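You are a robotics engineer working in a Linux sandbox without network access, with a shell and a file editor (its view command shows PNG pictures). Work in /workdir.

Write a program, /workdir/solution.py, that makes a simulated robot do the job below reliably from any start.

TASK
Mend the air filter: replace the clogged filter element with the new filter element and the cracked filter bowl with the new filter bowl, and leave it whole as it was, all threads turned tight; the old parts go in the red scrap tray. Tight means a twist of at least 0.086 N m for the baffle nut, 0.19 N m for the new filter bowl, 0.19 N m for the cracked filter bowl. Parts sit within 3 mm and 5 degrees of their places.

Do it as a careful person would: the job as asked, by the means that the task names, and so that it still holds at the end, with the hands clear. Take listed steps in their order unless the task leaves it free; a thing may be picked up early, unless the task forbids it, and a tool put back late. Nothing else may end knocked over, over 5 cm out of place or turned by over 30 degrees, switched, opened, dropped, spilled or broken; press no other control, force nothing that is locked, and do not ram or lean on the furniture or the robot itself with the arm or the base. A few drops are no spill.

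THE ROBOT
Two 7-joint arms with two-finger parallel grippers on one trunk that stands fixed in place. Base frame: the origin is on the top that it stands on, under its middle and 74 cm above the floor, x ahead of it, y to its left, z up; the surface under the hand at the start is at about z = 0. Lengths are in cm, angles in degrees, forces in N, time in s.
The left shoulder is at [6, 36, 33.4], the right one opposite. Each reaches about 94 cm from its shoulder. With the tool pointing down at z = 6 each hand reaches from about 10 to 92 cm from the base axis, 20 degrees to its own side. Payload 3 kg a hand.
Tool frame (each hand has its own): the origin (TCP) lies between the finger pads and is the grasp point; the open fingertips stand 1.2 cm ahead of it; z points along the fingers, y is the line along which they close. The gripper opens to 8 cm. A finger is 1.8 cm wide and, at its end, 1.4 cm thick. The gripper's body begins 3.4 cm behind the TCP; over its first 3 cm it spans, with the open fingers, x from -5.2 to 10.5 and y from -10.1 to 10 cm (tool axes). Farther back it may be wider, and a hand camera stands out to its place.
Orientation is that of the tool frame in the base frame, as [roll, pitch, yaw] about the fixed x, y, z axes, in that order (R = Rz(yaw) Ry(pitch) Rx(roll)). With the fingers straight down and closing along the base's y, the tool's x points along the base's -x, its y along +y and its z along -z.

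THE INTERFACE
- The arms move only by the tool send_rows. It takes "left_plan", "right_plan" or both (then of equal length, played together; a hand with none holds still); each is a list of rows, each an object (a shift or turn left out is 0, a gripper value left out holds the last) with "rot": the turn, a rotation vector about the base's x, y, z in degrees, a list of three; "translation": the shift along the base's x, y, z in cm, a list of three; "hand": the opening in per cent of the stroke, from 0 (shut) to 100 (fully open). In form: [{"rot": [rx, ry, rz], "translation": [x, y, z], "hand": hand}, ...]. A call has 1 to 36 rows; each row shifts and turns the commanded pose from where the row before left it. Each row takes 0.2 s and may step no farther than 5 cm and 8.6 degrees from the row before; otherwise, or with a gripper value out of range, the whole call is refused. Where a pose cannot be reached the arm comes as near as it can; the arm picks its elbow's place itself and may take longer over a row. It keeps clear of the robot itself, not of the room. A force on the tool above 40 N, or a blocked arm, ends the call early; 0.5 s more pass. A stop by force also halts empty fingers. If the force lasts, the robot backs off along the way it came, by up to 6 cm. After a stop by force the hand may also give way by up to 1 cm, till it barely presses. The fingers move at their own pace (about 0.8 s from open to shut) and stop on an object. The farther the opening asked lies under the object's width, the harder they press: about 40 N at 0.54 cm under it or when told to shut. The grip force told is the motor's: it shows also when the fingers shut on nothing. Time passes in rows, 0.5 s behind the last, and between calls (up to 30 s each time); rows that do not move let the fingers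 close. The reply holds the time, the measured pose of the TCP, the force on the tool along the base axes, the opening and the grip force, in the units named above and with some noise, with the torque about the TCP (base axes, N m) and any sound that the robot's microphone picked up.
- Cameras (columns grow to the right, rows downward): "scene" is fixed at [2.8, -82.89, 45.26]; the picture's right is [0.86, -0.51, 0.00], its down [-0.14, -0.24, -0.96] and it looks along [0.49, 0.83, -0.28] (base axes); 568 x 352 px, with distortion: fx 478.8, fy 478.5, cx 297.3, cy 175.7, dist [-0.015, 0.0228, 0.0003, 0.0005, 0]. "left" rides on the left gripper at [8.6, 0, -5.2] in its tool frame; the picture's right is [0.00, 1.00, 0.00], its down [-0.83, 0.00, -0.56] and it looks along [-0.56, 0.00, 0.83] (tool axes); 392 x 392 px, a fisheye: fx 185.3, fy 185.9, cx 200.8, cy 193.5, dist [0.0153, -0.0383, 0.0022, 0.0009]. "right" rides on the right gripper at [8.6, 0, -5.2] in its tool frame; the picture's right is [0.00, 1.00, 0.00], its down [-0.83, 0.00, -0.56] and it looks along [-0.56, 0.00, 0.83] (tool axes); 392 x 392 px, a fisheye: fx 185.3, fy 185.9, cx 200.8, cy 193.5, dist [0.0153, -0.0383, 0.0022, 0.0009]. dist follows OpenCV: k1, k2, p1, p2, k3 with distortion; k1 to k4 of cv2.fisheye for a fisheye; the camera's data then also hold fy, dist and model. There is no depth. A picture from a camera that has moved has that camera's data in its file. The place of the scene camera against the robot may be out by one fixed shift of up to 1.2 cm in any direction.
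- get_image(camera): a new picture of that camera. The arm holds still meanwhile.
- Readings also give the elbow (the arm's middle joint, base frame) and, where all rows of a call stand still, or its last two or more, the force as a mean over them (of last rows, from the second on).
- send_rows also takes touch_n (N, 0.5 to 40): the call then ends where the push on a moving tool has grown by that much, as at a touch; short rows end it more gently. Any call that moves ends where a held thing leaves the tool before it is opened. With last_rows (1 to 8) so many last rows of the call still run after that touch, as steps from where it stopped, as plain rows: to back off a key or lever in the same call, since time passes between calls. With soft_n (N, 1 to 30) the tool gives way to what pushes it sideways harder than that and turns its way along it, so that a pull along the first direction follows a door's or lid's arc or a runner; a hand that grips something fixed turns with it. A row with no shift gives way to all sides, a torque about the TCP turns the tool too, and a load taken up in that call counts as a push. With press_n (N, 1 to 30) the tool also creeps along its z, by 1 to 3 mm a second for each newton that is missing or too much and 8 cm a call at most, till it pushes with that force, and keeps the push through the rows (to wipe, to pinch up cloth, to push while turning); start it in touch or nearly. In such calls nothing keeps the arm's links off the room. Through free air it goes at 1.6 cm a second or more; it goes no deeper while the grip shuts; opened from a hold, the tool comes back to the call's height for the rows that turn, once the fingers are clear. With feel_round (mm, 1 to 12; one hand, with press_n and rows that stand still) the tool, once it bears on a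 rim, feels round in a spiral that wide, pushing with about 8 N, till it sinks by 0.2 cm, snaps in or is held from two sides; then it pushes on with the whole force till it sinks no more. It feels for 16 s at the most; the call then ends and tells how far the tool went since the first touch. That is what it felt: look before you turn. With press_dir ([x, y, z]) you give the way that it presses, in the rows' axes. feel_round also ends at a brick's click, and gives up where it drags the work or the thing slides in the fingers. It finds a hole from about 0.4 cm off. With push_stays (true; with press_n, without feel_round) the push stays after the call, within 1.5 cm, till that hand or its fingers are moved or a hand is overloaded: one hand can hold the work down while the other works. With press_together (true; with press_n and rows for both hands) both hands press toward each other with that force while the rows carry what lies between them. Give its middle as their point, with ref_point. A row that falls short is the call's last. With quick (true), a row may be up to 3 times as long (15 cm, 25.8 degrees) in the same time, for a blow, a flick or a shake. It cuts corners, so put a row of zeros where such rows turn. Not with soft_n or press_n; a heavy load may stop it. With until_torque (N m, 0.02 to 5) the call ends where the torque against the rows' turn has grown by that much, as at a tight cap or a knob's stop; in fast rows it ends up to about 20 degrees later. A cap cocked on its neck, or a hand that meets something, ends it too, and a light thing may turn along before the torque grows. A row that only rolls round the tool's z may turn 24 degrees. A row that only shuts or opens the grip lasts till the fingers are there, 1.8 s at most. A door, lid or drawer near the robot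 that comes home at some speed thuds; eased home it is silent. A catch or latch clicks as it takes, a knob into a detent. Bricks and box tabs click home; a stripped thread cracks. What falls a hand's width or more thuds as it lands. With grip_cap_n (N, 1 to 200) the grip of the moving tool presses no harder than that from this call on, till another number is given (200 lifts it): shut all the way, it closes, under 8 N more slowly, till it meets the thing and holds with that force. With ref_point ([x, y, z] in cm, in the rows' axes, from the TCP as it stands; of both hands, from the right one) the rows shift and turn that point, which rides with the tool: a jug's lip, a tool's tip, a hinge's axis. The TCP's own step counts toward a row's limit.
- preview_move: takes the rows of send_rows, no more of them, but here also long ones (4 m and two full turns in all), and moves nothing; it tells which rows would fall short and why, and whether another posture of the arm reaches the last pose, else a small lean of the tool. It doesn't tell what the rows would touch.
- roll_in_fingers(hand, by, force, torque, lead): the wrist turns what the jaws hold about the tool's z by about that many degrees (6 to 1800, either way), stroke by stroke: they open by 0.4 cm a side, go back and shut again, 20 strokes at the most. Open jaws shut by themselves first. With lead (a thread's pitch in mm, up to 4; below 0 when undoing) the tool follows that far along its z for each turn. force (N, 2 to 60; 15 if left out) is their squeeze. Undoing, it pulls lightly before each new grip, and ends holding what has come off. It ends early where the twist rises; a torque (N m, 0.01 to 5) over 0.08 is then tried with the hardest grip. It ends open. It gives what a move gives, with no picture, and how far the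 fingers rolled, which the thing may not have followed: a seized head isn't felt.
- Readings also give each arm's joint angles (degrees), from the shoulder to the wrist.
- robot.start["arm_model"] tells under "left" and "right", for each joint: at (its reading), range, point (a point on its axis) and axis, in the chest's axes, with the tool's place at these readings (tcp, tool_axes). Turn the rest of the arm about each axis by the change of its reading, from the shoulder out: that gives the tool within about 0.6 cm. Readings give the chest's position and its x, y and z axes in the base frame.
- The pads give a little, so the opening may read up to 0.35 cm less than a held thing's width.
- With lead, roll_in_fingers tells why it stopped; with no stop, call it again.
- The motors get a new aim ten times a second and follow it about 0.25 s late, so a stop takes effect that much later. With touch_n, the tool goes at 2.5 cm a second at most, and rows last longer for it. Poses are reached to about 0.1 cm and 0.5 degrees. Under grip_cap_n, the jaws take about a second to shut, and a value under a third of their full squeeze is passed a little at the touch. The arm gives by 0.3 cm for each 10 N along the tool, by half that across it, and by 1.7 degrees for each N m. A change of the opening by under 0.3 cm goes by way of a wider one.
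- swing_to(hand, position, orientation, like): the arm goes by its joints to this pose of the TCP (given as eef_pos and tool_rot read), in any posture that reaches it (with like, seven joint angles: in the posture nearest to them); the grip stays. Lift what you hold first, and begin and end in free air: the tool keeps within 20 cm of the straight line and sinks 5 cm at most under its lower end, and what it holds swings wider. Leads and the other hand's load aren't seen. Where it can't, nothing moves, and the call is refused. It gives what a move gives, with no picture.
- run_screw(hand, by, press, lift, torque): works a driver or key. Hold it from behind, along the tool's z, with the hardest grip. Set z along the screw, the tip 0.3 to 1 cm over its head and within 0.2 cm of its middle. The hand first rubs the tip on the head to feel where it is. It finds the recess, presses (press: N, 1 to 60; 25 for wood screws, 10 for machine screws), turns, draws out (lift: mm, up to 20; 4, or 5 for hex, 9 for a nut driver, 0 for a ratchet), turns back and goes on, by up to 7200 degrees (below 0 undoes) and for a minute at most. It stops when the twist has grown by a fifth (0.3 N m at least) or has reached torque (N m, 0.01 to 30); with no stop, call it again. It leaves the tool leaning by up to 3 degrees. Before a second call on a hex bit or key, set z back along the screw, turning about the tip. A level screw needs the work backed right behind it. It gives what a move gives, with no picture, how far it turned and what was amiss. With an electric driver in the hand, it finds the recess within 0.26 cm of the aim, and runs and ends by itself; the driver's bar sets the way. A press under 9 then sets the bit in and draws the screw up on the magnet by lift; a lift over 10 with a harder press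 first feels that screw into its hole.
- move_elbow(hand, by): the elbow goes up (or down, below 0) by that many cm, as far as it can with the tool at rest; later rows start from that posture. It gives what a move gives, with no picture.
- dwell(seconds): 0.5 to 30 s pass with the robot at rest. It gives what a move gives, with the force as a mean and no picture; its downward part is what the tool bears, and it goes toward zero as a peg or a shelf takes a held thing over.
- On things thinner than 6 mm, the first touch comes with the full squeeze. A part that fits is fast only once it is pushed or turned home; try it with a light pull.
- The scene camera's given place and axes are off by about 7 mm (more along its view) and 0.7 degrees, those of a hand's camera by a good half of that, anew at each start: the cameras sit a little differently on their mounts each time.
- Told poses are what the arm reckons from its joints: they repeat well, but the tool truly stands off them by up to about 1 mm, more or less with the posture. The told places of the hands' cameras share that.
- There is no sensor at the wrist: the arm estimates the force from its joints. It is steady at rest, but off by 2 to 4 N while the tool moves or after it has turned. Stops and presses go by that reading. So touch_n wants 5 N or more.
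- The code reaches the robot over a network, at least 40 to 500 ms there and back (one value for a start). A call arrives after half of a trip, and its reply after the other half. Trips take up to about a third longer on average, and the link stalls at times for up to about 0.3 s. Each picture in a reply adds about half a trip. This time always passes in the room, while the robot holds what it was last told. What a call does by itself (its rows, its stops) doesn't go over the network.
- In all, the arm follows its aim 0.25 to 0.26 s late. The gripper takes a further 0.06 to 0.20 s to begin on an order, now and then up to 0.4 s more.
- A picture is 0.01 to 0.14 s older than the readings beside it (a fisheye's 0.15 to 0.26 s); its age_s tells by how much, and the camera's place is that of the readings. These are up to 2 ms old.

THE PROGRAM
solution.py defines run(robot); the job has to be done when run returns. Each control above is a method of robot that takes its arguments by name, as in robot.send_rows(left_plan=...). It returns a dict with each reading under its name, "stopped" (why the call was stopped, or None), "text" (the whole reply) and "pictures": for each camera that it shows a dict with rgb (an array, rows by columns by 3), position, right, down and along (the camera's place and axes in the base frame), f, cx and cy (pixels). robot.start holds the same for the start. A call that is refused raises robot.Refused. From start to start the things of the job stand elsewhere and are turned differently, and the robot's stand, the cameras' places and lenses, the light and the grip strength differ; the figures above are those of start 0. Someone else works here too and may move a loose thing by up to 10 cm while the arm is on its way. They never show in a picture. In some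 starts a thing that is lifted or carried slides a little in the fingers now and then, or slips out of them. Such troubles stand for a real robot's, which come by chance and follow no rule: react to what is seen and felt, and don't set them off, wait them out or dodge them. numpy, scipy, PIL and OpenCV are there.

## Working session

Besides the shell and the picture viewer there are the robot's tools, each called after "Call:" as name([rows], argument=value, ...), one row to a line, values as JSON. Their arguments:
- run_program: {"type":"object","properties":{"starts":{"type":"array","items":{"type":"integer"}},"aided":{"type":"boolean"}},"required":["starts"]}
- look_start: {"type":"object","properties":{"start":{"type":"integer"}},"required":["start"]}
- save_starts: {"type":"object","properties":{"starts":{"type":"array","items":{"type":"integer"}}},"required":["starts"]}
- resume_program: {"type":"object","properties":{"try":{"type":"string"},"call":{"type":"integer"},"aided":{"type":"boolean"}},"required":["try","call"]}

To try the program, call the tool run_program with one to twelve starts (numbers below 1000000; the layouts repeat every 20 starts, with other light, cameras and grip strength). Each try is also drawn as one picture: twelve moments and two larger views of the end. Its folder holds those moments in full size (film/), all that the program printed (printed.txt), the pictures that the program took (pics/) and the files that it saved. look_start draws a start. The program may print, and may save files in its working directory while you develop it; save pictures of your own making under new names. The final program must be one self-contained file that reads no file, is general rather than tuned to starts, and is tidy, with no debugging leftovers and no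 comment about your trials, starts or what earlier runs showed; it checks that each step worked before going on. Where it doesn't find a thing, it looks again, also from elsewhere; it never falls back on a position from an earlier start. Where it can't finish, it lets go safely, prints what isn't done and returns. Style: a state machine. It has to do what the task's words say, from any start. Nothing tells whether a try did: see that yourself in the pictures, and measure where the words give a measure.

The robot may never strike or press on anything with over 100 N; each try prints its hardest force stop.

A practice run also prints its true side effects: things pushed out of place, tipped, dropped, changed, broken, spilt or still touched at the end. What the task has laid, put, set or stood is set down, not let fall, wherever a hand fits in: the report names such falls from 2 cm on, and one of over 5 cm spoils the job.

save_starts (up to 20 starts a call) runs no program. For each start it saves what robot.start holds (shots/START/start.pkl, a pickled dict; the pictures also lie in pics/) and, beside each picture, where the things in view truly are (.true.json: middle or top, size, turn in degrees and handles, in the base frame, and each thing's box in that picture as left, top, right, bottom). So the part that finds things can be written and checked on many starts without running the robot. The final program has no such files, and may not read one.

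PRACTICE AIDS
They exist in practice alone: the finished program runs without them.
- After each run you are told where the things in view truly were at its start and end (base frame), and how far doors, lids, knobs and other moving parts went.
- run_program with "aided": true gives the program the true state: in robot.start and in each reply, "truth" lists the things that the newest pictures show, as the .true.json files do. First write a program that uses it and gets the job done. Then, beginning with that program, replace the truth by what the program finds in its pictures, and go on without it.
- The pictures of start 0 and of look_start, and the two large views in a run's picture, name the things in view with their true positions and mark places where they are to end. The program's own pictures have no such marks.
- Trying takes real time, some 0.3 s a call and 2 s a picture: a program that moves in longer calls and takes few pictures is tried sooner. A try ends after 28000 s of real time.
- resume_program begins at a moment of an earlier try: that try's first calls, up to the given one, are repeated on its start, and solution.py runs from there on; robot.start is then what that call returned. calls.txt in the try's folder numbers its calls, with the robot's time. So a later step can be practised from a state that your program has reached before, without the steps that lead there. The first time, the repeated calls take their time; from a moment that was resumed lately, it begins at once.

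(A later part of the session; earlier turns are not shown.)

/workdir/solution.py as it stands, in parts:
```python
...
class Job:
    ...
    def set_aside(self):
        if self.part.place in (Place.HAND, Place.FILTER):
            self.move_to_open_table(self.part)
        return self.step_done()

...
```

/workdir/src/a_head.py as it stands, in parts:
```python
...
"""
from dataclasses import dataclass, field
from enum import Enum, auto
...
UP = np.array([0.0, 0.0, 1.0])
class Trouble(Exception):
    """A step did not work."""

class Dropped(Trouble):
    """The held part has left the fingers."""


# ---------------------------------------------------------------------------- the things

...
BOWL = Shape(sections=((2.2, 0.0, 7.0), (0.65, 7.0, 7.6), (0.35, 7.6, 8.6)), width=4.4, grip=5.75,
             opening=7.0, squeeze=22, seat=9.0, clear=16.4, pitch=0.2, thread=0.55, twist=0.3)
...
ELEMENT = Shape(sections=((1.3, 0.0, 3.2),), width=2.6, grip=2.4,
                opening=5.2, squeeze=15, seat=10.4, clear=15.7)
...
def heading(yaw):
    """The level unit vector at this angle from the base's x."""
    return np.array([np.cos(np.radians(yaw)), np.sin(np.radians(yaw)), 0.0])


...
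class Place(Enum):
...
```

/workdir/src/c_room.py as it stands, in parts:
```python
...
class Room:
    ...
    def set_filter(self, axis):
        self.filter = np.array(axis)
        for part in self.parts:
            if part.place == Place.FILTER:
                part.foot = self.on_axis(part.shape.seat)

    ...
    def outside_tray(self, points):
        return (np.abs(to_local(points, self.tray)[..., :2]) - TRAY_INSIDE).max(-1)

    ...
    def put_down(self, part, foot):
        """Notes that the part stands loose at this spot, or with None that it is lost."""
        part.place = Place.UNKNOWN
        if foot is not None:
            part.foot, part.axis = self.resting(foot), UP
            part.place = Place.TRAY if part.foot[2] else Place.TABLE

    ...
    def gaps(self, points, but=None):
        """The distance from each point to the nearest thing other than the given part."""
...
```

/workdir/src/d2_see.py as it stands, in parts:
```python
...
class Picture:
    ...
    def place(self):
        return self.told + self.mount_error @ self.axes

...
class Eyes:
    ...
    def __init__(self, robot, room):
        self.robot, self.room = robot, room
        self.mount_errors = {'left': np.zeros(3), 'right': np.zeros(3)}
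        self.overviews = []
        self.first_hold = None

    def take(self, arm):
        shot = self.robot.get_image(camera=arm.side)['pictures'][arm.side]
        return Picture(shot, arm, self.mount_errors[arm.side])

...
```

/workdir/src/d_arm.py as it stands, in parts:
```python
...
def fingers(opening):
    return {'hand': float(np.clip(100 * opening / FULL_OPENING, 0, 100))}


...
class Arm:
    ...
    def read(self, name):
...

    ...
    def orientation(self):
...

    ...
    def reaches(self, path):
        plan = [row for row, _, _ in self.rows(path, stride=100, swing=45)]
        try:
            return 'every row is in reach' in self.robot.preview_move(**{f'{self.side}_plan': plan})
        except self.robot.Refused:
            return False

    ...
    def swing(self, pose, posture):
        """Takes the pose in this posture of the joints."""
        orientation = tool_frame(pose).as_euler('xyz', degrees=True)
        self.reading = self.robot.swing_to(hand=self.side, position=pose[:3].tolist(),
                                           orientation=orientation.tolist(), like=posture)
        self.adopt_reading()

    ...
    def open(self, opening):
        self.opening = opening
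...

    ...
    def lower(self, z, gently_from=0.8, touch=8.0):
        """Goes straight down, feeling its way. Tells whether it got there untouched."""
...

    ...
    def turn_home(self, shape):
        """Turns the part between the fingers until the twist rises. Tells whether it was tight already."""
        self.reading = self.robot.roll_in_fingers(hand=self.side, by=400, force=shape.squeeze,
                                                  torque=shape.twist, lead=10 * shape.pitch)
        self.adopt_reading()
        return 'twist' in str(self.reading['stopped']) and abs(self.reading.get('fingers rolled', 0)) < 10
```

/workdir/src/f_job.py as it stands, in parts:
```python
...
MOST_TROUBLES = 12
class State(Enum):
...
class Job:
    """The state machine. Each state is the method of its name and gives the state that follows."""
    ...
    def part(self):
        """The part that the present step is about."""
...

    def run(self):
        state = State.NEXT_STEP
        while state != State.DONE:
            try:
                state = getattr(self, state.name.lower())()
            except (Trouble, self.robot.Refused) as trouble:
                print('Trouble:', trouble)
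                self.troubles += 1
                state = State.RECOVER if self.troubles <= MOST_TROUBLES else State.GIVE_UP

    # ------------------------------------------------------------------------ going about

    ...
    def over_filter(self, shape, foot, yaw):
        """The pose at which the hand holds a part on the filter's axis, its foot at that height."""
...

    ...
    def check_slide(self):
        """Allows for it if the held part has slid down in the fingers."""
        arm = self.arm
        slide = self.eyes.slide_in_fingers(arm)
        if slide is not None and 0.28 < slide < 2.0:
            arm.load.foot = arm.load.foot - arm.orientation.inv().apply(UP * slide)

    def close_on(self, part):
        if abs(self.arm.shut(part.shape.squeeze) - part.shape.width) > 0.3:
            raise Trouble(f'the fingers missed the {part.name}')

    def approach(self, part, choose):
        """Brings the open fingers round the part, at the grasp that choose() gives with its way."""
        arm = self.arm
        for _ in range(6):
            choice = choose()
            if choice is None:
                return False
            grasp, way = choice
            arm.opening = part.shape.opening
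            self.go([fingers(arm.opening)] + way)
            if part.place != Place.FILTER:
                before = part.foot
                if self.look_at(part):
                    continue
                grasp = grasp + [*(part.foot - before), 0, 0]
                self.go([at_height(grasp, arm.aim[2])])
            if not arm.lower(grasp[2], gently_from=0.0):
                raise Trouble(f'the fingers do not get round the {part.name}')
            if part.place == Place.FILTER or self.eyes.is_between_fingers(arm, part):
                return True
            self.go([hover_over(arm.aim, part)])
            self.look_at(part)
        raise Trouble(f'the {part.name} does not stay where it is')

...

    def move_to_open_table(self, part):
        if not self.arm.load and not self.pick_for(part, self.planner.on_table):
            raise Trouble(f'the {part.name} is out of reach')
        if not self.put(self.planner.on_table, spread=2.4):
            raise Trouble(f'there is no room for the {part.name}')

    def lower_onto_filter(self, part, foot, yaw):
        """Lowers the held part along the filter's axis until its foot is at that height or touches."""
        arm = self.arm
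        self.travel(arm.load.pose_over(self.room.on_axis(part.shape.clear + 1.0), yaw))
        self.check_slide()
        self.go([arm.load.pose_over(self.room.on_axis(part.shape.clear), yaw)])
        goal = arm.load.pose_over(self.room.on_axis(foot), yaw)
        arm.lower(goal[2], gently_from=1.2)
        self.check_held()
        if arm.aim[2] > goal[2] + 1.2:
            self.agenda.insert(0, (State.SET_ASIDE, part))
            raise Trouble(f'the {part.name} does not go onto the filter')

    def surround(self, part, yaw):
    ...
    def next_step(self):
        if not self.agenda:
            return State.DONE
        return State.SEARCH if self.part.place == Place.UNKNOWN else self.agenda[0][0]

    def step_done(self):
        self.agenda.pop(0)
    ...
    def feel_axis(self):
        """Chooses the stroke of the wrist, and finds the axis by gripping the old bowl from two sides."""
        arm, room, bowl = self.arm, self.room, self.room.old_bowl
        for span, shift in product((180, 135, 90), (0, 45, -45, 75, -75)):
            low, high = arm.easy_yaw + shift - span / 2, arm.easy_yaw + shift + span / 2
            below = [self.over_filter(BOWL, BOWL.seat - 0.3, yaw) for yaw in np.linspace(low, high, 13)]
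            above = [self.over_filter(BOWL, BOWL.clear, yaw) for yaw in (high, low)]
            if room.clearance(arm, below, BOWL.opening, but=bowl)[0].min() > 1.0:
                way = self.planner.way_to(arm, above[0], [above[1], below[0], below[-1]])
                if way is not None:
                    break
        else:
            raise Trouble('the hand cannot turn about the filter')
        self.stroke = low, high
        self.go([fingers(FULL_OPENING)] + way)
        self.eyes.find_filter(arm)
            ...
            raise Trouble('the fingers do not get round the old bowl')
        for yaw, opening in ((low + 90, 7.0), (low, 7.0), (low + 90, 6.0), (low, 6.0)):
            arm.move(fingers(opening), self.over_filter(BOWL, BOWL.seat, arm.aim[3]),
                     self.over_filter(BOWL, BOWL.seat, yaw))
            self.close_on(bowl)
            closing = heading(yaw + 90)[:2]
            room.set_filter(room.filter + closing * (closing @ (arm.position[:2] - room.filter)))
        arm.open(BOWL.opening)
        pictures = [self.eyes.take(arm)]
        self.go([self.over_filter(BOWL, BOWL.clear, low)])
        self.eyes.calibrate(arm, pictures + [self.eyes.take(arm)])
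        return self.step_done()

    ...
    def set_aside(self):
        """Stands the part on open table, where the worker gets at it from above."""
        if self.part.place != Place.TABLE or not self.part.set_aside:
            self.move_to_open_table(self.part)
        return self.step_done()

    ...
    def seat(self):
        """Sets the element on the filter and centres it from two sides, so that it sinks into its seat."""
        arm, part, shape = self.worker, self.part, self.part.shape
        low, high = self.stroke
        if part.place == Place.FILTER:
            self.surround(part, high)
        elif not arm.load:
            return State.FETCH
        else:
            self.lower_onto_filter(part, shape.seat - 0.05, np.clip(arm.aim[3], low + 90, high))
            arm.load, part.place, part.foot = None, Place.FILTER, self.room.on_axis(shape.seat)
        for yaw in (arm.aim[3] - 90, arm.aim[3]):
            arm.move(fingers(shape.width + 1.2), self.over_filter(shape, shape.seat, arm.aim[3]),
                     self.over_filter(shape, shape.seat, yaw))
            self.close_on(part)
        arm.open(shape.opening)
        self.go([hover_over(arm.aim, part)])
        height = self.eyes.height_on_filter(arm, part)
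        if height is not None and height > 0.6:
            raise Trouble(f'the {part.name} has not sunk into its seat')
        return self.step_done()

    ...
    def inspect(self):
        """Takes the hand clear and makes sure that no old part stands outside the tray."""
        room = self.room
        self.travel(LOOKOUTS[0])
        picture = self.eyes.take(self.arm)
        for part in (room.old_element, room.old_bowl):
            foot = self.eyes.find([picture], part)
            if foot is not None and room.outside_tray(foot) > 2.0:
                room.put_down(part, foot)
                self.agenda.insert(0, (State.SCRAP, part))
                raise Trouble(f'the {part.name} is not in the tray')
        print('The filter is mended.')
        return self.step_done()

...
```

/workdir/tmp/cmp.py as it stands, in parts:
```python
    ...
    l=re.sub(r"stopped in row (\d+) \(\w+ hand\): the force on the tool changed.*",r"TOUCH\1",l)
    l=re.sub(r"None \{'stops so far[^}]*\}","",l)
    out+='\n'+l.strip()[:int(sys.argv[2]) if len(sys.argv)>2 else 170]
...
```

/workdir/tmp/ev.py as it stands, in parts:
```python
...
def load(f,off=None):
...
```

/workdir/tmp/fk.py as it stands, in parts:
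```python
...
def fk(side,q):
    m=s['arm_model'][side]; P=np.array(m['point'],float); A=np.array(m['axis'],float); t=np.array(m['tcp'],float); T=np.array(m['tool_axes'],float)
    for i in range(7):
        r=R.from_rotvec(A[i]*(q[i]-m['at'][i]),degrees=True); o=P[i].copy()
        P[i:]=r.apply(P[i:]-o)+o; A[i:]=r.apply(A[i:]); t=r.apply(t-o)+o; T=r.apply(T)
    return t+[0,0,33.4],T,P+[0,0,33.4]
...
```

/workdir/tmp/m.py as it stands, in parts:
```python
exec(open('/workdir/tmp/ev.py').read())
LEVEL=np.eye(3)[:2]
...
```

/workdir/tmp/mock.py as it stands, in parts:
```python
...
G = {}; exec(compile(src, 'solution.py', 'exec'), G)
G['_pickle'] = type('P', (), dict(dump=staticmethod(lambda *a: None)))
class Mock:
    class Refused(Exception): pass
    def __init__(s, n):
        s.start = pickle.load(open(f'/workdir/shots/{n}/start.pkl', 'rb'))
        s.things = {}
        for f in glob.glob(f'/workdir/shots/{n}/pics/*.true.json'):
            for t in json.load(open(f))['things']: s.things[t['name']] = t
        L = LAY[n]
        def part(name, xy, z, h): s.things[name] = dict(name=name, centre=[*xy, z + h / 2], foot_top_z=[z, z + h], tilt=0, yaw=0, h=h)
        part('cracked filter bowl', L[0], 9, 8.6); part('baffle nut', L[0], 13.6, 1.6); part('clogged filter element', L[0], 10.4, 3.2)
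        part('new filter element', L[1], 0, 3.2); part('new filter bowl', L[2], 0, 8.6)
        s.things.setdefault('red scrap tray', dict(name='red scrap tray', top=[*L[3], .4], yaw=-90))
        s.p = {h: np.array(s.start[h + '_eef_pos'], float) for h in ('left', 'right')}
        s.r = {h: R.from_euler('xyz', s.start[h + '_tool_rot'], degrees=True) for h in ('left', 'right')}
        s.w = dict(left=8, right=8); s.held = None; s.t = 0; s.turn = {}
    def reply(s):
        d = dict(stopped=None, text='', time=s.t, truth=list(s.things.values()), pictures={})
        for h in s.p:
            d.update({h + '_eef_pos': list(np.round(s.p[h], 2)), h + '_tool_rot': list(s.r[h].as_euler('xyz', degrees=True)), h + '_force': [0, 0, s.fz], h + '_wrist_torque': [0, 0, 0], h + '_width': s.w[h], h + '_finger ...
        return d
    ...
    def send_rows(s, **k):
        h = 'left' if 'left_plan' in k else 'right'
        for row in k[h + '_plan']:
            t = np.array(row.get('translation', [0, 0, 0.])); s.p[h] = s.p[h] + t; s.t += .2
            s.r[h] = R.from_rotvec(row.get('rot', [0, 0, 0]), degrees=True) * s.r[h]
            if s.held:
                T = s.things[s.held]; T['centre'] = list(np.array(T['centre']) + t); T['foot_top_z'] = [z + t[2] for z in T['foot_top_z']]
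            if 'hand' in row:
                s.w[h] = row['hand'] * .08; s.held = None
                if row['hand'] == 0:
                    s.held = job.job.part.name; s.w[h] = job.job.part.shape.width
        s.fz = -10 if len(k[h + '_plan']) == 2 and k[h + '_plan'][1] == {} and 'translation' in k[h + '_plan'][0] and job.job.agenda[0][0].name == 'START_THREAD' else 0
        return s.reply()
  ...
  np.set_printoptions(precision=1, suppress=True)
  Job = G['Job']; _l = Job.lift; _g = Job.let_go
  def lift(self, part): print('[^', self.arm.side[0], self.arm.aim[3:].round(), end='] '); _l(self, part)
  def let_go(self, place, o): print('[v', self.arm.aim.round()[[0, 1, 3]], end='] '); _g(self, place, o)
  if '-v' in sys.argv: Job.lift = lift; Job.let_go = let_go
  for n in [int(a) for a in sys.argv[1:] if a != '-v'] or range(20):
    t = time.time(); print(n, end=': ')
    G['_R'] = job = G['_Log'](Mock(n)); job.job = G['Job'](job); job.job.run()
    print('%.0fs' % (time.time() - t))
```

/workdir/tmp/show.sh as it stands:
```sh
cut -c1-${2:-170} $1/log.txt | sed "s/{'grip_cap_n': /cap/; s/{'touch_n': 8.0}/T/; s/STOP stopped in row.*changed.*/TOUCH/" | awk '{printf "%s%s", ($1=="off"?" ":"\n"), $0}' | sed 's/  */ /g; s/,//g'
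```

```bash
cd /workdir; cat > tmp/sub.py <<'E'
def sub(f,*pairs):
    s=open(f).read()
    for a,b in pairs:
        assert s.count(a)==1,(f,a,s.count(a)); s=s.replace(a,b)
    open(f,'w').write(s)
E
python3 - <<'E'
import sys; sys.path.insert(0,'tmp')
from sub import sub
sub('src/a_head.py',("from dataclasses import","from contextlib import suppress\nfrom dataclasses import"),('''class Dropped(Trouble):
    """The held part has left the fingers."""


''',''))
sub('src/d2_see.py',("        self.first_hold = None\n",""))
sub('src/f_job.py',
('''        if self.part.place != Place.TABLE or not self.part.set_aside:
''','''        if self.part.place in (Place.HAND, Place.FILTER):
'''),
('''        """Stands the part on open table, where the worker gets at it from above."""
''',''),
('''            self.agenda.insert(0, (State.SET_ASIDE, part))
            raise Trouble(f'the {part.name} cannot be brought to the tray from there')
''','''            self.troubles += 1
            self.move_to_open_table(part)
'''),
('''            self.agenda.insert(0, (State.SET_ASIDE, part))
            raise Trouble(f'the {part.name} cannot be taken from above where it stands')
''','''            self.troubles += 1
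            self.move_to_open_table(part)
            return State.NEXT_STEP
'''),
('''    def move_to_open_table(self, part):
''','''    def move_to_open_table(self, part):
        """Stands the part where the worker gets at it from above."""
'''),
('''            return State.DONE
        return State.SEARCH if''','''            return State.DONE
        if self.troubles > MOST_TROUBLES:
            return State.GIVE_UP
        return State.SEARCH if'''),
('''> 0.3:
            raise Trouble(f'the fingers missed the {part.name}')

    def approach''','''> 0.3:
            if part.place != Place.FILTER:
                part.place = Place.UNKNOWN
            raise Trouble(f'the fingers missed the {part.name}')

    def approach'''),
("self.over_filter(BOWL, BOWL.seat - 0.3, yaw) for yaw","self.over_filter(ELEMENT, ELEMENT.seat, yaw) for yaw"),
("BOWL.opening, but=bowl)[0].min() > 1.0","BOWL.opening, but=bowl)[0].min() > 0.8"))
E
cat > src/z_dev.py <<'E'


# ---- development wrapper
import pickle as _pickle, time as _time, builtins as _b, sys as _sys
_LOG = open('log.txt', 'w')
def log(*a):
    _b.print(*a, file=_LOG, flush=True)
def print(*a):
    _b.print(*a); log(*a)
    if a[0] == 'Trouble:' and _R.prev: log(f'      previews {_R.prev} failed {_R.fail}: {_R.why}')
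class _Log:
    def __init__(s, robot):
        s.r = robot; s.start = robot.start; s.Refused = robot.Refused; s.n = 0; s.k = 0; s.last = robot.start; s.prev = 0; s.fail = 0; s.side = 'right'; s.job = None; s.why = ''; s.T = {}
    def __getattr__(s, name):
        def f(**k):
            r = getattr(s.r, name)(**k); s.n += 1
            if name == 'preview_move':
                s.prev += 1
                if 'every row is in reach' not in r:
                    s.fail += 1; s.why = r['text'][-170:].replace('\n', ' ')
                return r
            if s.prev:
                if s.fail: log(f'      previews {s.prev} failed {s.fail}: {s.why}')
                s.prev = s.fail = 0
            if name == 'get_image':
                s.k += 1
                room = s.job.room; ld = s.job.arm.load; part = s.job.part
                tag = _sys._getframe(3).f_code.co_name.replace('_g', '') if _sys._getframe(2).f_code.co_name == '_g' else _sys._getframe(2).f_code.co_name
                state = dict(filter=room.filter, tray=room.tray, leaflet=room.leaflet, parts={p.name: (p.place.name, p.foot, p.axis) for p in room.parts}, load=ld and (ld.part.name, ld.foot, ld.axis), side=s.job.arm.side, opening=s.job.arm.opening, mount=getattr(s.job.eyes, 'mount_errors', None))
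                _pickle.dump(dict(pictures=r['pictures'], truth=r.get('truth'), tag=tag + ' ' + part.name, state=state, reading={a: b for a, b in s.last.items() if a not in ('pictures', 'text', 'arm_model')}), open(f'p{s.k:03d}.pkl', 'wb'))
                s.T = {t['name']: t for t in r.get('truth') or []}
                log(f'{s.n:4d} PIC p{s.k:03d} {tag}', s.truth(part, ld))
                return r
            s.last = r
            h = k.get('hand') or ('left' if 'left_plan' in k else 'right' if 'right_plan' in k else s.side); s.side = h
            plan = k.get(h + '_plan', [])
            opts = {a: b for a, b in k.items() if 'plan' not in a and name != 'swing_to'}
            extra = {a: b for a, b in r.items() if not a.startswith(('left_', 'right_', 'chest', 'pic', 'text', 'truth', 'time', 'stopped', 'left j', 'right j', 'stops so', 'head'))}
            e = r[h + '_tool_rot']
            line = [f"{s.n:4d} {r['time']:6.1f} {h[0]} n{len(plan)}", r[h + '_eef_pos'], 'yaw %.0f tilt %.0f' % ((e[2] % 360) - 180, e[1]), 'F', r[h + '_force'], 'Tz', r[h + '_wrist_torque'][2], 'w', r[h + '_width'], r[h + '_finger_force'], opts or '', ('STOP ' + r['stopped']) if r['stopped'] else '', extra or '']
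            odd = (r['stopped'] and 'changed by' not in r['stopped'] and 'twist' not in r['stopped']) or any(a not in ('fingers rolled', 'strokes') for a in extra)
            (print if odd else log)(*line)
            return r
        return f
    def foot(s, part):
        t = s.T.get(part.name)
        return t and np.array([*t['centre'][:2], t['foot_top_z'][0]])
    def truth(s, part, ld):
        t = s.T.get(part.name); out = ''
        if t:
            out = f" {t['centre']} tilt {t['tilt']} z {t['foot_top_z']}"
            if ld:
                arm = s.job.arm
                off = arm.orientation.inv().apply(np.array(t['centre']) - arm.position) - (ld.foot + ld.axis * ld.part.shape.height / 2)
                out += ' INHAND %s' % np.round(off, 2)
                if np.abs(off).max() > 0.25 or t['tilt'] > 1: print(f'#SLID p{s.k:03d}', part.name, np.round(off, 2), t['tilt'])
        return out
def _trace(name):
    f = getattr(Job, name)
    def g(self, *a, **k):
        log('==', name, self.part.name if self.agenda else '', 'cpu %.0f' % _time.process_time())
        if name in ('search', 'give_up'): _b.print(name, end=' ')
        return f(self, *a, **k)
    setattr(Job, name, g)
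for _s in State:
    if _s not in (State.DONE, State.NEXT_STEP): _trace(_s.name.lower())
def _watch(name):
    f = getattr(Eyes, name)
    def _g(self, arm, *a):
        out = f(self, arm, *a); part = _R.job.part
        errs = {p.name: np.round(p.foot - _R.foot(p), 2) for p in self.room.parts if p.place in (Place.TABLE, Place.TRAY) and p.name in _R.T}
        log('      ->', name, out if not isinstance(out, float) else round(out, 2), errs.get(part.name, ''), self.mount_errors[arm.side] if name == 'calibrate' else '')
        if name == 'look' and out: _b.print('moved', end=' ')
        if name == 'slide_in_fingers' and out and out > .28: _b.print('slide%.2f' % out, end=' ')
        if name == 'height_on_filter': _b.print('h' + ('%.2f' % out if out is not None else '?'), end=' ')
        if name == 'look':
            for n, e in errs.items():
                if np.abs(e).max() > (0.45 if a and a[0].name == n else 1.5): print(f'#OFF p{_R.k:03d}', n, e)
        return out
    setattr(Eyes, name, _g)
for _n in ('look', 'slide_in_fingers', 'height_on_filter', 'is_between_fingers', 'calibrate', 'survey'): _watch(_n)
_l = Job.lift
def _lift(self, part):
    _b.print('^%s' % (part.name[:1] + part.name.split()[-1][:1]) + ('L' if self.arm.side == 'left' else '') + ('(%.0f)' % self.arm.aim[4] if abs(self.arm.aim[4]) > 2 else ''), end=' '); _l(self, part)
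Job.lift = _lift
def run(robot):
    np.set_printoptions(precision=2, suppress=True)
    global _R
    _R = r = _Log(robot); r.job = Job(r); r.job.run()
E
cat > build_aided.sh <<'E'
cd /workdir; cat src/a_head.py src/c_room.py src/d_arm.py src/d2_see.py src/e_plan.py src/f_job.py src/z_dev.py > solution.py
E
cat > build_final.sh <<'E'
cd /workdir; cat src/a_head.py src/c_room.py src/d_arm.py src/d2_see.py src/e_plan.py src/f_job.py > solution.py
E
python3 - <<'E'
import sys; sys.path.insert(0,'/workdir/tmp')
from sub import sub
sub('/workdir/tmp/mock.py',
("class Mock:","""Place, UP, heading = G['Place'], G['UP'], G['heading']
class Eyes:
    def __init__(s, robot, room): s.robot, s.room, s.overviews = robot, room, []
    def take(s, arm): return None
    def find(s, *a): return None
    def look(s, arm, wanted=None):
        room, T, moved = s.room, s.robot.r.things, False
        for p in room.parts:
            if p.place in (Place.TABLE, Place.TRAY, Place.UNKNOWN):
                t = T[p.name]
                if p is wanted and not arm.load and s.robot.r.shove(p, room, arm): moved = True
                room.put_down(p, np.array([*t['centre'][:2], 0]))
        return moved
    def survey(s, arm):
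        room, T = s.room, s.robot.r.things; s.overviews.append(1)
        room.set_filter(np.array(T[room.old_bowl.name]['centre'][:2])); room.far_edge = room.filter[0] + 40
        t = T['red scrap tray']; room.tray = np.array([*t.get('top', t.get('centre'))[:2], t['yaw']])
        t = T['leaflet']; yaw = t['yaw'] + 90; room.leaflet = np.array([*(np.array(t['centre']) - heading(yaw) * 9.65)[:2], yaw])
        s.look(arm); return True
    def calibrate(s, *a): pass
    def find_filter(s, *a): pass
    def is_between_fingers(s, *a): return True
    def height_on_filter(s, *a): return 0
    def slide_in_fingers(s, *a): return 0
G['Eyes'] = Eyes
SHOVE = float(os.environ.get('SHOVE', 0)); rng = np.random.default_rng(int(os.environ.get('SEED', 0)))
class Mock:
    def shove(s, p, room, arm):
        if p.place != Place.TABLE or rng.random() >= SHOVE or p.name in s.turn or sys._getframe(3).f_code.co_name != 'approach': return False
        s.turn[p.name] = 1
        for _ in range(50):
            q = p.foot + heading(rng.uniform(0, 360)) * rng.uniform(8, 10)
            if min(room.gaps(q + UP * .3, p), room.outside_tray(q), G['robot_gap'](q)) > p.shape.radius + 1.5:
                s.things[p.name]['centre'][:2] = list(q[:2]); print('shove', q[:2], end=' '); return True
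    def swing_to(s, **k): return s.reply()"""),
("""  Job = G['Job']; _l = Job.lift; _g = Job.let_go
  def lift(self, part): print('[^', self.arm.side[0], self.arm.aim[3:].round(), end='] '); _l(self, part)
  def let_go(self, place, o): print('[v', self.arm.aim.round()[[0, 1, 3]], end='] '); _g(self, place, o)
  if '-v' in sys.argv: Job.lift = lift; Job.let_go = let_go
""",""),
("""s.held = job.job.part.name; s.w[h] = job.job.part.shape.width""","""s.held = job.job.part.name; s.w[h] = job.job.part.shape.width; T = s.things[s.held]; T['centre'] = [*s.p[h][:2], T['centre'][2]]"""),
("G['_R'] = job = G['_Log'](Mock(n)); job.job = G['Job'](job); job.job.run()","G['_R'] = job = G['_Log'](Mock(n)); job.job = G['Job'](job); job.job.run(); print(job.job.stroke, end=' ')"))
E
sh build_aided.sh; python3 tmp/mock.py 2>&1 | tr '\n' ' ' | sed 's/The filter is mended. /OK /g; s/s \([0-9]*:\)/s\n\1/g; s/np.float64//g'
```

```text
0: ^cb ^bn ^ce ^cb ^ne ^bn ^nb OK (0.0, 180.0) 5s
1: ^cb ^bn ^ce ^cb ^ne ^bn ^nb OK (0.0, 180.0) 5s
2: ^cb ^bn ^ce ^cb ^ne ^bn ^nb OK (0.0, 180.0) 5s
3: ^cb ^bn ^ce ^cb ^ne ^bn ^nb OK (0.0, 180.0) 4s
4: ^cb ^bn ^ce ^cb ^ne ^bn ^nb OK (0.0, 180.0) 4s
5: ^cb ^bn ^ce ^cb(-15) ^ne ^bn ^nb OK (0.0, 180.0) 4s
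6: ^cb ^bn ^ce ^cb ^ne ^bn ^nb OK (0.0, 180.0) 5s
7: ^cb ^bn ^ce ^cb ^ne ^bn ^nb OK (0.0, 180.0) 5s
8: ^cb ^bn ^ce(-15) ^cb(-30) ^ne ^bn ^nb OK (0.0, 180.0) 4s
9: ^cb ^bn ^ce ^cb ^ne ^bn ^nb OK (0.0, 180.0) 4s
10: ^cb ^bn ^ce ^cb(-15) ^ne ^bn ^nb OK (0.0, 180.0) 4s
11: ^cb ^bn ^ceL ^cbL ^ne(15) ^ne ^bn ^nb OK (0.0, 180.0) 5s
12: ^cb ^bn ^ce ^cb ^ne(15) ^ne ^bn ^nb OK (0.0, 180.0) 6s
13: ^cb ^bn ^ce ^cb ^ne ^bn ^nb OK (0.0, 180.0) 4s
14: ^cb ^bn ^ce(-30) ^cbL ^ne(-15) ^ne ^bn ^nb OK (0.0, 180.0) 6s
15: ^cb ^bn ^ce ^cb ^ne(-45) ^ne ^bn ^nb OK (0.0, 180.0) 5s
16: ^cb ^bn ^ceL ^cbL ^neL(-30) ^ne ^bn ^nb OK (0.0, 180.0) 4s
17: ^cb ^bn ^ce ^cb(-15) ^ne ^bn ^nb OK (0.0, 180.0) 4s
18: ^cb ^bn ^ce(-15) ^cbL ^ne ^bn ^nb OK (0.0, 180.0) 4s
19: ^cb ^bn ^ce ^cb ^ne ^bn ^nb OK (0.0, 180.0) 3s 
```

Call:
run_program(starts=[144,154,156,143], aided=true)

```text
start 144: the program ran to its end; ended at 598 s after 211 calls; force stops 0; side effects: none; picture: runs/024_start144/film.png
truly, at the start (base frame, cm): new filter element middle [29.9, 24.0, 1.6], turned 100.0 degrees; new filter bowl middle [21.4, 9.2, 4.3], turned 14.0 degrees; cracked filter bowl middle [17.0, 21.0, 13.3], turned -90.0 degrees; red scrap tray top [19.3, -3.4, 0.4], turned 14.0 degrees; leaflet middle [47.0, 32.3, 13.3], turned -95.0 degrees
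truly, at the end (base frame, cm): new filter element middle [17.0, 21.0, 12.0], turned -140.0 degrees; baffle nut middle [17.0, 21.0, 14.4], turned 176.0 degrees; new filter bowl middle [17.0, 21.0, 13.3], turned -119.0 degrees; clogged filter element middle [19.4, -5.4, 2.0], turned -60.0 degrees; cracked filter bowl middle [22.3, 0.0, 4.7], turned 1.0 degrees; red scrap tray top [19.3, -3.4, 0.4], turned 14.0 degrees; red scrap tray middle [19.3, -3.4, 1.3], turned 14.0 degrees
^cb ^bn ^ce ^cb ^ne h-0.14 ^bn h-0.16 ^nb h-0.12 The filter is mended.

start 154: the program ran to its end; ended at 621 s after 254 calls; force stops 0; side effects: none; picture: runs/024_start154/film.png
truly, at the start (base frame, cm): new filter element middle [1.5, 10.1, 1.6], turned 51.0 degrees; new filter bowl middle [18.1, -2.0, 4.3], turned 71.0 degrees; cracked filter bowl middle [17.0, 11.0, 13.3], turned -90.0 degrees; red scrap tray top [17.0, -20.0, 0.4], turned -90.0 degrees; leaflet middle [45.0, 14.6, 13.3], turned -79.0 degrees
truly, at the end (base frame, cm): new filter element middle [17.0, 11.0, 12.0], turned 112.0 degrees; baffle nut middle [17.0, 11.0, 14.4], turned 174.0 degrees; new filter bowl middle [17.0, 11.0, 13.3], turned 28.0 degrees; clogged filter element middle [17.0, -14.9, 2.0], turned -90.0 degrees; cracked filter bowl middle [15.8, -20.8, 4.7], turned 3.0 degrees; red scrap tray top [17.0, -20.0, 0.4], turned -90.0 degrees; leaflet middle [45.0, 14.6, 13.3], turned -79.0 degrees; red scrap tray middle [17.0, -20.0, 1.3], turned -90.0 degrees
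^cb ^bn ^ce(-30) #OFF p016 cracked filter bowl [ 0.   -0.48  0.  ]
^cbL #SLID p018 cracked filter bowl [ 0.5   0.03 -0.06] 0
#SLID p019 cracked filter bowl [ 0.5   0.03 -0.06] 0
slide0.79 ^ne(-15) slide0.38 ^ne h-0.23 ^bn h-0.06 ^nb h0.01 The filter is mended.

start 156: the program ran to its end; ended at 406 s after 230 calls; force stops 0; side effects: none; picture: runs/024_start156/film.png
truly, at the start (base frame, cm): new filter element middle [15.9, -3.4, 1.6], turned 117.0 degrees; new filter bowl middle [24.1, 4.2, 4.3], turned 30.0 degrees; cracked filter bowl middle [12.0, 6.0, 13.3], turned -90.0 degrees; red scrap tray top [7.7, -17.3, 0.4], turned 91.0 degrees; leaflet middle [40.8, 7.4, 13.3], turned -84.0 degrees
truly, at the end (base frame, cm): new filter element middle [37.8, -26.0, 1.6], turned 116.0 degrees; baffle nut middle [18.1, 24.1, 0.8], turned 14.0 degrees; new filter bowl middle [24.1, 4.2, 4.3], turned 30.0 degrees; clogged filter element middle [7.6, -19.4, 2.0], turned -60.0 degrees; cracked filter bowl middle [9.7, -13.7, 4.7], turned 105.0 degrees; red scrap tray top [7.7, -17.3, 0.4], turned 91.0 degrees; leaflet middle [40.8, 7.4, 13.3], turned -84.0 degrees; red scrap tray middle [7.7, -17.3, 1.3], turned 91.0 degrees
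^cb ^bn ^ceL moved #OFF p015 cracked filter bowl [-0.57 -0.12  0.  ]
^cbL(-30) slide0.54 ^neL(-30) slide0.44 Trouble: there is no way for the arm
Trouble: there is no way for the arm
Trouble: there is no way for the arm
Trouble: there is no way for the arm
Trouble: there is no way for the arm
Trouble: there is no way for the arm
Trouble: there is no way for the arm
Trouble: there is no way for the arm
Trouble: there is no way for the arm
Trouble: there is no way for the arm
Trouble: there is no way for the arm
Trouble: there is no way for the arm
give_up  230  405.4 l n9 [37.9, -25.92, 21.44] yaw -90 tilt -30 F [0.0, -0.2, -1.7] Tz -0.03 w 7.96 0.0   {'left hand out of reach, approached as far as the arm can': 'row 5 (row 5: the arm is stretched; short by 1.0 cm and 0.0 degrees)'}
Not done: seat (new filter element)
Not done: start thread (baffle nut)
Not done: tighten (baffle nut)
Not done: start thread (new filter bowl)
Not done: tighten (new filter bowl)
Not done: inspect (new filter bowl)

start 143: the program ran to its end; ended at 542 s after 213 calls; force stops 0; side effects: none; picture: runs/024_start143/film.png
truly, at the start (base frame, cm): new filter element middle [11.5, 2.6, 1.6], turned -126.0 degrees; new filter bowl middle [37.6, 7.8, 4.3], turned 154.0 degrees; cracked filter bowl middle [27.0, 11.0, 13.3], turned -90.0 degrees; red scrap tray top [38.6, -12.3, 0.4], turned 100.0 degrees; leaflet middle [57.2, 22.7, 13.3], turned -86.0 degrees; red scrap tray middle [38.6, -12.3, 1.3], turned 100.0 degrees
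truly, at the end (base frame, cm): new filter element middle [27.0, 11.0, 12.0], turned -96.0 degrees; baffle nut middle [27.0, 11.0, 14.4], turned -12.0 degrees; new filter bowl middle [27.0, 11.0, 13.3], turned 21.0 degrees; clogged filter element middle [38.1, -9.4, 2.0], turned -90.0 degrees; cracked filter bowl middle [40.3, -14.0, 4.7], turned 2.0 degrees; red scrap tray top [38.6, -12.3, 0.4], turned 100.0 degrees; red scrap tray middle [38.6, -12.3, 1.3], turned 100.0 degrees
^cb ^bn ^ce ^cb ^ne h-0.04 ^bn h0.00 ^nb h0.01 The filter is mended.
```

```bash
cd /workdir; ls src; sh tmp/show.sh runs/024_start156 230 | grep -n -A32 "== fetch new filter element" | head -50 | cut -c1-330
```

```text
a_head.py
c_room.py
d2_see.py
d_arm.py
e_plan.py
f_job.py
z_dev.py
144:== fetch new filter element cpu 16
145- 131 316.9 l n10 [15.45 -3.17 11.46] yaw -90 tilt -30 F [-2.5 -6.3 1.5] Tz -0.18 w 5.19 0.1 
146- 132 PIC p021 look [15.9 -3.4 1.6] tilt 0 z [0.0 3.2]
147- -> look False [-0.38 -0.09 0. ] 
148- 133 319.4 l n1 [15.55 -3.47 11.47] yaw -90 tilt -30 F [-2.3 -5.8 2.5] Tz -0.21 w 5.19 0.0 
149- 134 324.0 l n19 [15.54 -3.51 2.45] yaw -90 tilt -30 F [0.9 0.5 0.1] Tz 0.16 w 5.19 0.1 T 
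150- 135 PIC p022 is_between_fingers [15.9 -3.4 1.6] tilt 0 z [0.0 3.2]
151- -> is_between_fingers True [-0.38 -0.09 0. ] 
152- 136 327.6 l n2 [15.55 -3.51 2.45] yaw -90 tilt -30 F [1.0 -0.5 -0.4] Tz 0.09 w 2.56 13.6 cap15} 
153- 137 329.1 l n3 [15.6 -3.54 3.38] yaw -90 tilt -30 F [0.6 0.1 -2.6] Tz -0.05 w 2.56 13.6 
154- 138 330.5 l n3 [15.5 -3.46 11.53] yaw -90 tilt -30 F [1.1 -0.1 -0.7] Tz 0.04 w 2.56 13.6 
155- 140 334.1 l n10 [38.05 -26.07 6.54] yaw -90 tilt -30 F [0.7 -0.1 -1.2] Tz 0.02 w 2.56 13.1 
156- 141 PIC p023 look [38.0 -25.9 5.6] tilt 0 z [4.0 7.2] INHAND [ 0.09 -0.05 0.16]
157- -> look False 
158- 142 PIC p024 slide_in_fingers [38.0 -26.0 5.6] tilt 0 z [4.0 7.2] INHAND [ 0. -0.05 0.1 ]
159- -> slide_in_fingers 0.44 
160- 143 337.8 l n5 [38.03 -26.05 4.04] yaw -90 tilt -30 F [1.1 -1.2 1.7] Tz 0.09 w 2.56 13.5 T 
161- 144 340.5 l n9 [38.02 -26.03 2.73] yaw -90 tilt -30 F [-1.3 1.1 -1.2] Tz -0.25 w 2.56 13.3 T 
162- 145 341.8 l n1 [38.04 -26.02 2.74] yaw -90 tilt -30 F [-0.9 0.9 -1.7] Tz -0.22 w 4.96 0.0 
163- 146 343.3 l n3 [37.99 -26.07 11.5] yaw -90 tilt -30 F [-0.4 0.4 -3.0] Tz -0.42 w 4.96 0.1 
164- 147 PIC p025 look [37.8 -26.0 1.6] tilt 0 z [0.0 3.2]
165- -> look False [-0.38 -0.11 0. ] 
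166-== seat new filter element cpu 19
167:== fetch new filter element cpu 19
168-Trouble: there is no way for the arm
169- previews 4 failed 4: left hand would fall short: row 1 (row 1: the arm is stretched; short by 3.7 cm and 0.0 degrees; another posture of the arm reaches the last pose)
170-== recover new filter element cpu 19
171- previews 4 failed 4: left hand would fall short: row 1 (row 1: the arm is stretched; short by 3.7 cm and 0.0 degrees; another posture of the arm reaches the last pose)
172- 152 347.5 l n1 [37.99 -26.06 11.49] yaw -90 tilt -30 F [-0.8 0.3 -2.8] Tz -0.41 w 6.17 0.1 
173- 153 348.6 l n1 [37.96 -26.03 12.96] yaw -90 tilt -30 F [-0.6 0.3 -2.6] Tz -0.32 w 6.17 0.0 
174- 154 PIC p026 look [37.8 -26.0 1.6] tilt 0 z [0.0 3.2]
175- -> look False [-0.38 -0.11 0. ] 
176-== seat new filter element cpu 20
177:== fetch new filter element cpu 20
178-Trouble: there is no way for the arm
179- previews 4 failed 4: left hand would fall short: row 1 (row 1: the arm is stretched; short by 4.4 cm and 0.0 degrees; another posture of the arm reaches the last pose)
180-== recover new filter element cpu 20
181- previews 4 failed 4: left hand would fall short: row 1 (row 1: the arm is stretched; short by 4.4 cm and 0.0 degrees; another posture of the arm reaches the last pose)
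182- 159 352.8 l n1 [37.98 -26.05 12.99] yaw -90 tilt -30 F [-1.5 0.8 -2.1] Tz -0.27 w 7.36 0.0 
183- 160 353.9 l n1 [37.98 -26.05 12.99] yaw -90 tilt -30 F [-1.9 0.7 -1.7] Tz -0.26 w 7.36 0.0 
184- 161 PIC p027 look [37.8 -26.0 1.6] tilt 0 z [0.0 3.2]
185- -> look False [-0.38 -0.11 0. ] 
186-== seat new filter element cpu 21
187:== fetch new filter element cpu 21
188-Trouble: there is no way for the arm
189- previews 4 failed 4: left hand would fall short: row 1 (row 1: the arm is stretched; short by 4.4 cm and 0.0 degrees; another posture of the arm reaches the last pose)
190-== recover new filter element cpu 21
191- previews 4 failed 4: left hand would fall short: row 1 (row 1: the arm is stretched; short by 4.4 cm and 0.0 degrees; another posture of the arm reaches the last pose)
192- 166 358.1 l n1 [37.98 -26.05 12.98] yaw -90 tilt -30 F [-2.7 0.3 -1.3] Tz -0.27 w 7.96 0.0 
193- 167 359.2 l n1 [37.98 -26.05 12.98] yaw -90 tilt -30 F [-2.7 0.3 -1.2] Tz -0.27 w 7.96 0.1 
```

```bash
cd /workdir; grep -h -E "PIC|->" runs/024_start154/log.txt | awk '{printf "%s%s", ($1=="->"?" ":"\n"), $0}' | sed 's/  */ /g; s/,//g' | cut -c1-190; grep "^==" runs/024_start154/log.txt | tail -1
```

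```text
 6 PIC p001 survey [17.0 11.0 13.3] tilt 0 z [9.0 17.6] -> survey False 
 9 PIC p002 survey [17.0 11.0 13.3] tilt 0 z [9.0 17.6] -> survey False 
 12 PIC p003 survey [17.0 11.0 13.3] tilt 0 z [9.0 17.6] -> survey True 
 15 PIC p004 find_filter [17.0 11.0 13.3] tilt 0 z [9.0 17.6]
 27 PIC p005 feel_axis [17.0 11.0 13.3] tilt 0 z [9.0 17.6]
 29 PIC p006 feel_axis [17.0 11.0 13.3] tilt 0 z [9.0 17.6] -> calibrate None [-0.04 0.3 -0.43]
 46 PIC p007 look [36.0 -20.2 8.3] tilt 0 z [4.0 12.6] INHAND [0.17 0.04 0.07] -> look False 
 47 PIC p008 slide_in_fingers [36.0 -20.2 8.3] tilt 0 z [4.0 12.6] INHAND [0.17 0.04 0.07] -> slide_in_fingers 0.21 
 52 PIC p009 look [36.1 -20.2 4.3] tilt 0 z [0.0 8.6] -> look False [0.11 0.02 0. ] 
 78 PIC p010 look [44.0 -31.8 4.8] tilt 0 z [4.0 5.6] INHAND [-0.17 0.02 -0.04] -> look False 
 79 PIC p011 slide_in_fingers [44.0 -31.8 4.9] tilt 0 z [4.0 5.7] INHAND [-0.17 0.02 -0.14] -> slide_in_fingers -0.08 
 84 PIC p012 look [44.0 -31.9 0.8] tilt 0 z [0.0 1.6] -> look False [0.13 0.01 0. ] 
 94 PIC p013 look [17.1 -14.9 6.1] tilt 0 z [4.5 7.7] INHAND [-0.02 0.01 -0.11] -> look False 
 95 PIC p014 slide_in_fingers [17.1 -15.0 6.1] tilt 0 z [4.5 7.7] INHAND [ 0.07 0.01 -0.06] -> slide_in_fingers 0.18 
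 100 PIC p015 look [17.0 -14.9 2.0] tilt 0 z [0.4 3.6] -> look False [ 0.19 -0.1 0. ] 
 110 PIC p016 look [36.1 -20.2 4.3] tilt 0 z [0.0 8.6] -> look False [ 0. -0.48 0. ] 
 113 PIC p017 is_between_fingers [36.1 -20.2 4.3] tilt 0 z [0.0 8.6] -> is_between_fingers True [ 0. -0.48 0. ] 
 119 PIC p018 look [15.8 -20.8 8.8] tilt 0 z [4.5 13.1] INHAND [ 0.5 0.03 -0.06] -> look False 
 120 PIC p019 slide_in_fingers [15.8 -20.8 8.8] tilt 0 z [4.5 13.1] INHAND [ 0.5 0.03 -0.06] -> slide_in_fingers 0.79 
 125 PIC p020 look [15.8 -20.8 4.7] tilt 0 z [0.4 9.0] -> look False [ 0.01 -0.17 0. ] 
 138 PIC p021 look [1.5 10.1 1.6] tilt 0 z [0.0 3.2] -> look False [ 0.18 -0.07 0. ] 
 141 PIC p022 is_between_fingers [1.5 10.1 1.6] tilt 0 z [0.0 3.2] -> is_between_fingers True [ 0.18 -0.07 0. ] 
 147 PIC p023 look [34.1 -18.1 5.6] tilt 0 z [4.0 7.2] INHAND [ 0.09 -0.07 0.07] -> look False 
 148 PIC p024 slide_in_fingers [34.1 -18.1 5.6] tilt 0 z [4.0 7.2] INHAND [ 0.09 -0.07 0.07] -> slide_in_fingers 0.38 
 153 PIC p025 look [34.1 -18.1 1.6] tilt 0 z [0.0 3.2] -> look False [ 0.09 -0.08 0. ] 
 156 PIC p026 look [34.1 -18.1 1.6] tilt 0 z [0.0 3.2] -> look False [ 0.09 -0.04 0. ] 
 159 PIC p027 is_between_fingers [34.1 -18.1 1.6] tilt 0 z [0.0 3.2] -> is_between_fingers True [ 0.09 -0.04 0. ] 
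 168 PIC p028 slide_in_fingers [17.0 11.1 18.4] tilt 0 z [16.8 20.0] INHAND [-0.04 -0.08 -0.08] -> slide_in_fingers 0.14 
 178 PIC p029 height_on_filter [17.0 11.0 12.0] tilt 0 z [10.4 13.6] -> height_on_filter -0.23 
 181 PIC p030 look [44.0 -31.9 0.8] tilt 0 z [0.0 1.6] -> look False [0.1 0.09 0. ] 
 184 PIC p031 is_between_fingers [44.0 -31.9 0.8] tilt 0 z [0.0 1.6] -> is_between_fingers True [0.1 0.09 0. ] 
 193 PIC p032 slide_in_fingers [17.0 11.0 17.6] tilt 0 z [16.8 18.4] INHAND [-0.04 -0.01 -0.01] -> slide_in_fingers 0.16 
 217 PIC p033 height_on_filter [17.0 11.0 14.4] tilt 0 z [13.6 15.2] -> height_on_filter -0.06 
 221 PIC p034 look [18.1 -2.0 4.3] tilt 0 z [0.0 8.6] -> look False [ 0.21 -0.04 0. ] 
 224 PIC p035 is_between_fingers [18.1 -2.0 4.3] tilt 0 z [0.0 8.6] -> is_between_fingers True [ 0.21 -0.04 0. ] 
 233 PIC p036 slide_in_fingers [17.1 11.0 21.7] tilt 0 z [17.4 26.0] INHAND [-0.01 0.01 -0.04] -> slide_in_fingers 0.06 
 250 PIC p037 height_on_filter [17.0 11.0 13.3] tilt 0 z [9.0 17.6] -> height_on_filter 0.01 
 254 PIC p038 inspect [17.0 11.0 13.3] tilt 0 z [9.0 17.6]
== inspect new filter bowl cpu 26
```

```bash
cd /workdir; python3 - <<'E'
import pickle,numpy as np
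np.set_printoptions(precision=1,suppress=True)
for k in range(9,22):
    d=pickle.load(open(f'runs/024_start156/p{k:03d}.pkl','rb')); s=d['state']
    print(k,d['tag'],s['side'],s['tray'],{n[:1]+n.split()[-1][:1]:(v[0][:2],v[1]) for n,v in s['parts'].items() if v[0] in('TABLE','TRAY')}, [(t['name'][:3],t.get('centre')) for t in d['truth'] if t['name'][:3] in('cra',)])
E
grep -n -B1 "look True" runs/024_start156/log.txt
```

```text
9 look baffle nut right [  7.5 -17.1  90. ] {'cb': ('TA', array([ 37.9, -25.9,   0. ])), 'ne': ('TA', array([15.5, -3.1,  0. ])), 'nb': ('TA', array([23.5,  4.5,  0. ]))} [('cra', [38.0, -26.1, 4.3])]
10 slide_in_fingers baffle nut right [  7.5 -17.1  90. ] {'cb': ('TA', array([ 37.9, -25.9,   0. ])), 'ne': ('TA', array([15.5, -3.1,  0. ])), 'nb': ('TA', array([23.5,  4.5,  0. ]))} [('cra', [38.0, -26.1, 4.3])]
11 look baffle nut right [  7.5 -17.1  90. ] {'cb': ('TA', array([ 37.9, -25.9,   0. ])), 'bn': ('TA', array([18. , 24.1,  0. ])), 'ne': ('TA', array([15.5, -3.1,  0. ])), 'nb': ('TA', array([23.5,  4.5,  0. ]))} [('cra', [38.0, -26.1, 4.3])]
12 look clogged filter element left [  7.5 -17.1  90. ] {'cb': ('TA', array([ 37.9, -25.9,   0. ])), 'bn': ('TA', array([17.9, 24.2,  0. ])), 'ne': ('TA', array([15.5, -3.1,  0. ])), 'nb': ('TA', array([23.5,  4.5,  0. ]))} [('cra', [38.0, -26.1, 4.3])]
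13 slide_in_fingers clogged filter element left [  7.5 -17.1  90. ] {'cb': ('TA', array([ 37.9, -25.9,   0. ])), 'bn': ('TA', array([17.9, 24.2,  0. ])), 'ne': ('TA', array([15.5, -3.1,  0. ])), 'nb': ('TA', array([23.5,  4.5,  0. ]))} [('cra', [38.0, -26.1, 4.3])]
14 look clogged filter element left [  7.5 -17.1  90. ] {'cb': ('TA', array([ 37.9, -25.9,   0. ])), 'bn': ('TA', array([17.9, 24.2,  0. ])), 'ce': ('TR', array([  7.6, -19.4,   0.4])), 'ne': ('TA', array([15.5, -3.1,  0. ])), 'nb': ('TA', array([23.5,  4.5,  0. ]))} [('cra', [38.0, -26.1, 4.3])]
15 look cracked filter bowl left [  7.2 -17.4  90. ] {'cb': ('TA', array([ 37.9, -25.9,   0. ])), 'bn': ('TA', array([17.9, 24.2,  0. ])), 'ce': ('TR', array([  7.2, -19.5,   0.4])), 'ne': ('TA', array([15.5, -3.1,  0. ])), 'nb': ('TA', array([23.5,  4.5,  0. ]))} [('cra', [43.2, -20.7, 4.3])]
16 look cracked filter bowl left [  7.2 -17.4  90. ] {'cb': ('TA', array([ 42.6, -20.8,   0. ])), 'bn': ('TA', array([17.9, 24.2,  0. ])), 'ce': ('TR', array([  7.2, -19.5,   0.4])), 'ne': ('TA', array([15.5, -3.1,  0. ])), 'nb': ('TA', array([23.5,  4.5,  0. ]))} [('cra', [43.2, -20.7, 4.3])]
17 is_between_fingers cracked filter bowl left [  7.2 -17.4  90. ] {'cb': ('TA', array([ 42.9, -20.5,   0. ])), 'bn': ('TA', array([17.9, 24.2,  0. ])), 'ce': ('TR', array([  7.2, -19.5,   0.4])), 'ne': ('TA', array([15.5, -3.1,  0. ])), 'nb': ('TA', array([23.5,  4.5,  0. ]))} [('cra', [43.2, -20.7, 4.3])]
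18 look cracked filter bowl left [  7.2 -17.4  90. ] {'bn': ('TA', array([17.9, 24.2,  0. ])), 'ce': ('TR', array([  7.2, -19.5,   0.4])), 'ne': ('TA', array([15.5, -3.1,  0. ])), 'nb': ('TA', array([23.5,  4.5,  0. ]))} [('cra', [9.7, -13.7, 8.7])]
19 slide_in_fingers cracked filter bowl left [  7.2 -17.4  90. ] {'bn': ('TA', array([17.9, 24.2,  0. ])), 'ce': ('TR', array([  7.2, -19.5,   0.4])), 'ne': ('TA', array([15.5, -3.1,  0. ])), 'nb': ('TA', array([23.5,  4.5,  0. ]))} [('cra', [9.7, -13.7, 8.7])]
20 look cracked filter bowl left [  7.2 -17.4  90. ] {'cb': ('TR', array([  9.8, -13.8,   0.4])), 'bn': ('TA', array([17.9, 24.2,  0. ])), 'ce': ('TR', array([  7.2, -19.5,   0.4])), 'ne': ('TA', array([15.5, -3.1,  0. ])), 'nb': ('TA', array([23.5,  4.5,  0. ]))} [('cra', [9.7, -13.7, 4.7])]
21 look new filter element left [  7.2 -17.4  90. ] {'cb': ('TR', array([  9.5, -14. ,   0.4])), 'bn': ('TA', array([17.9, 24.2,  0. ])), 'ce': ('TR', array([  7.2, -19.5,   0.4])), 'ne': ('TA', array([15.5, -3.1,  0. ])), 'nb': ('TA', array([23.5,  4.5,  0. ]))} [('cra', [9.7, -13.7, 4.7])]
117- 109 PIC p015 look  [43.2, -20.7, 4.3] tilt 0 z [0.0, 8.6]
118:      -> look True [-0.57 -0.12  0.  ] 
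```

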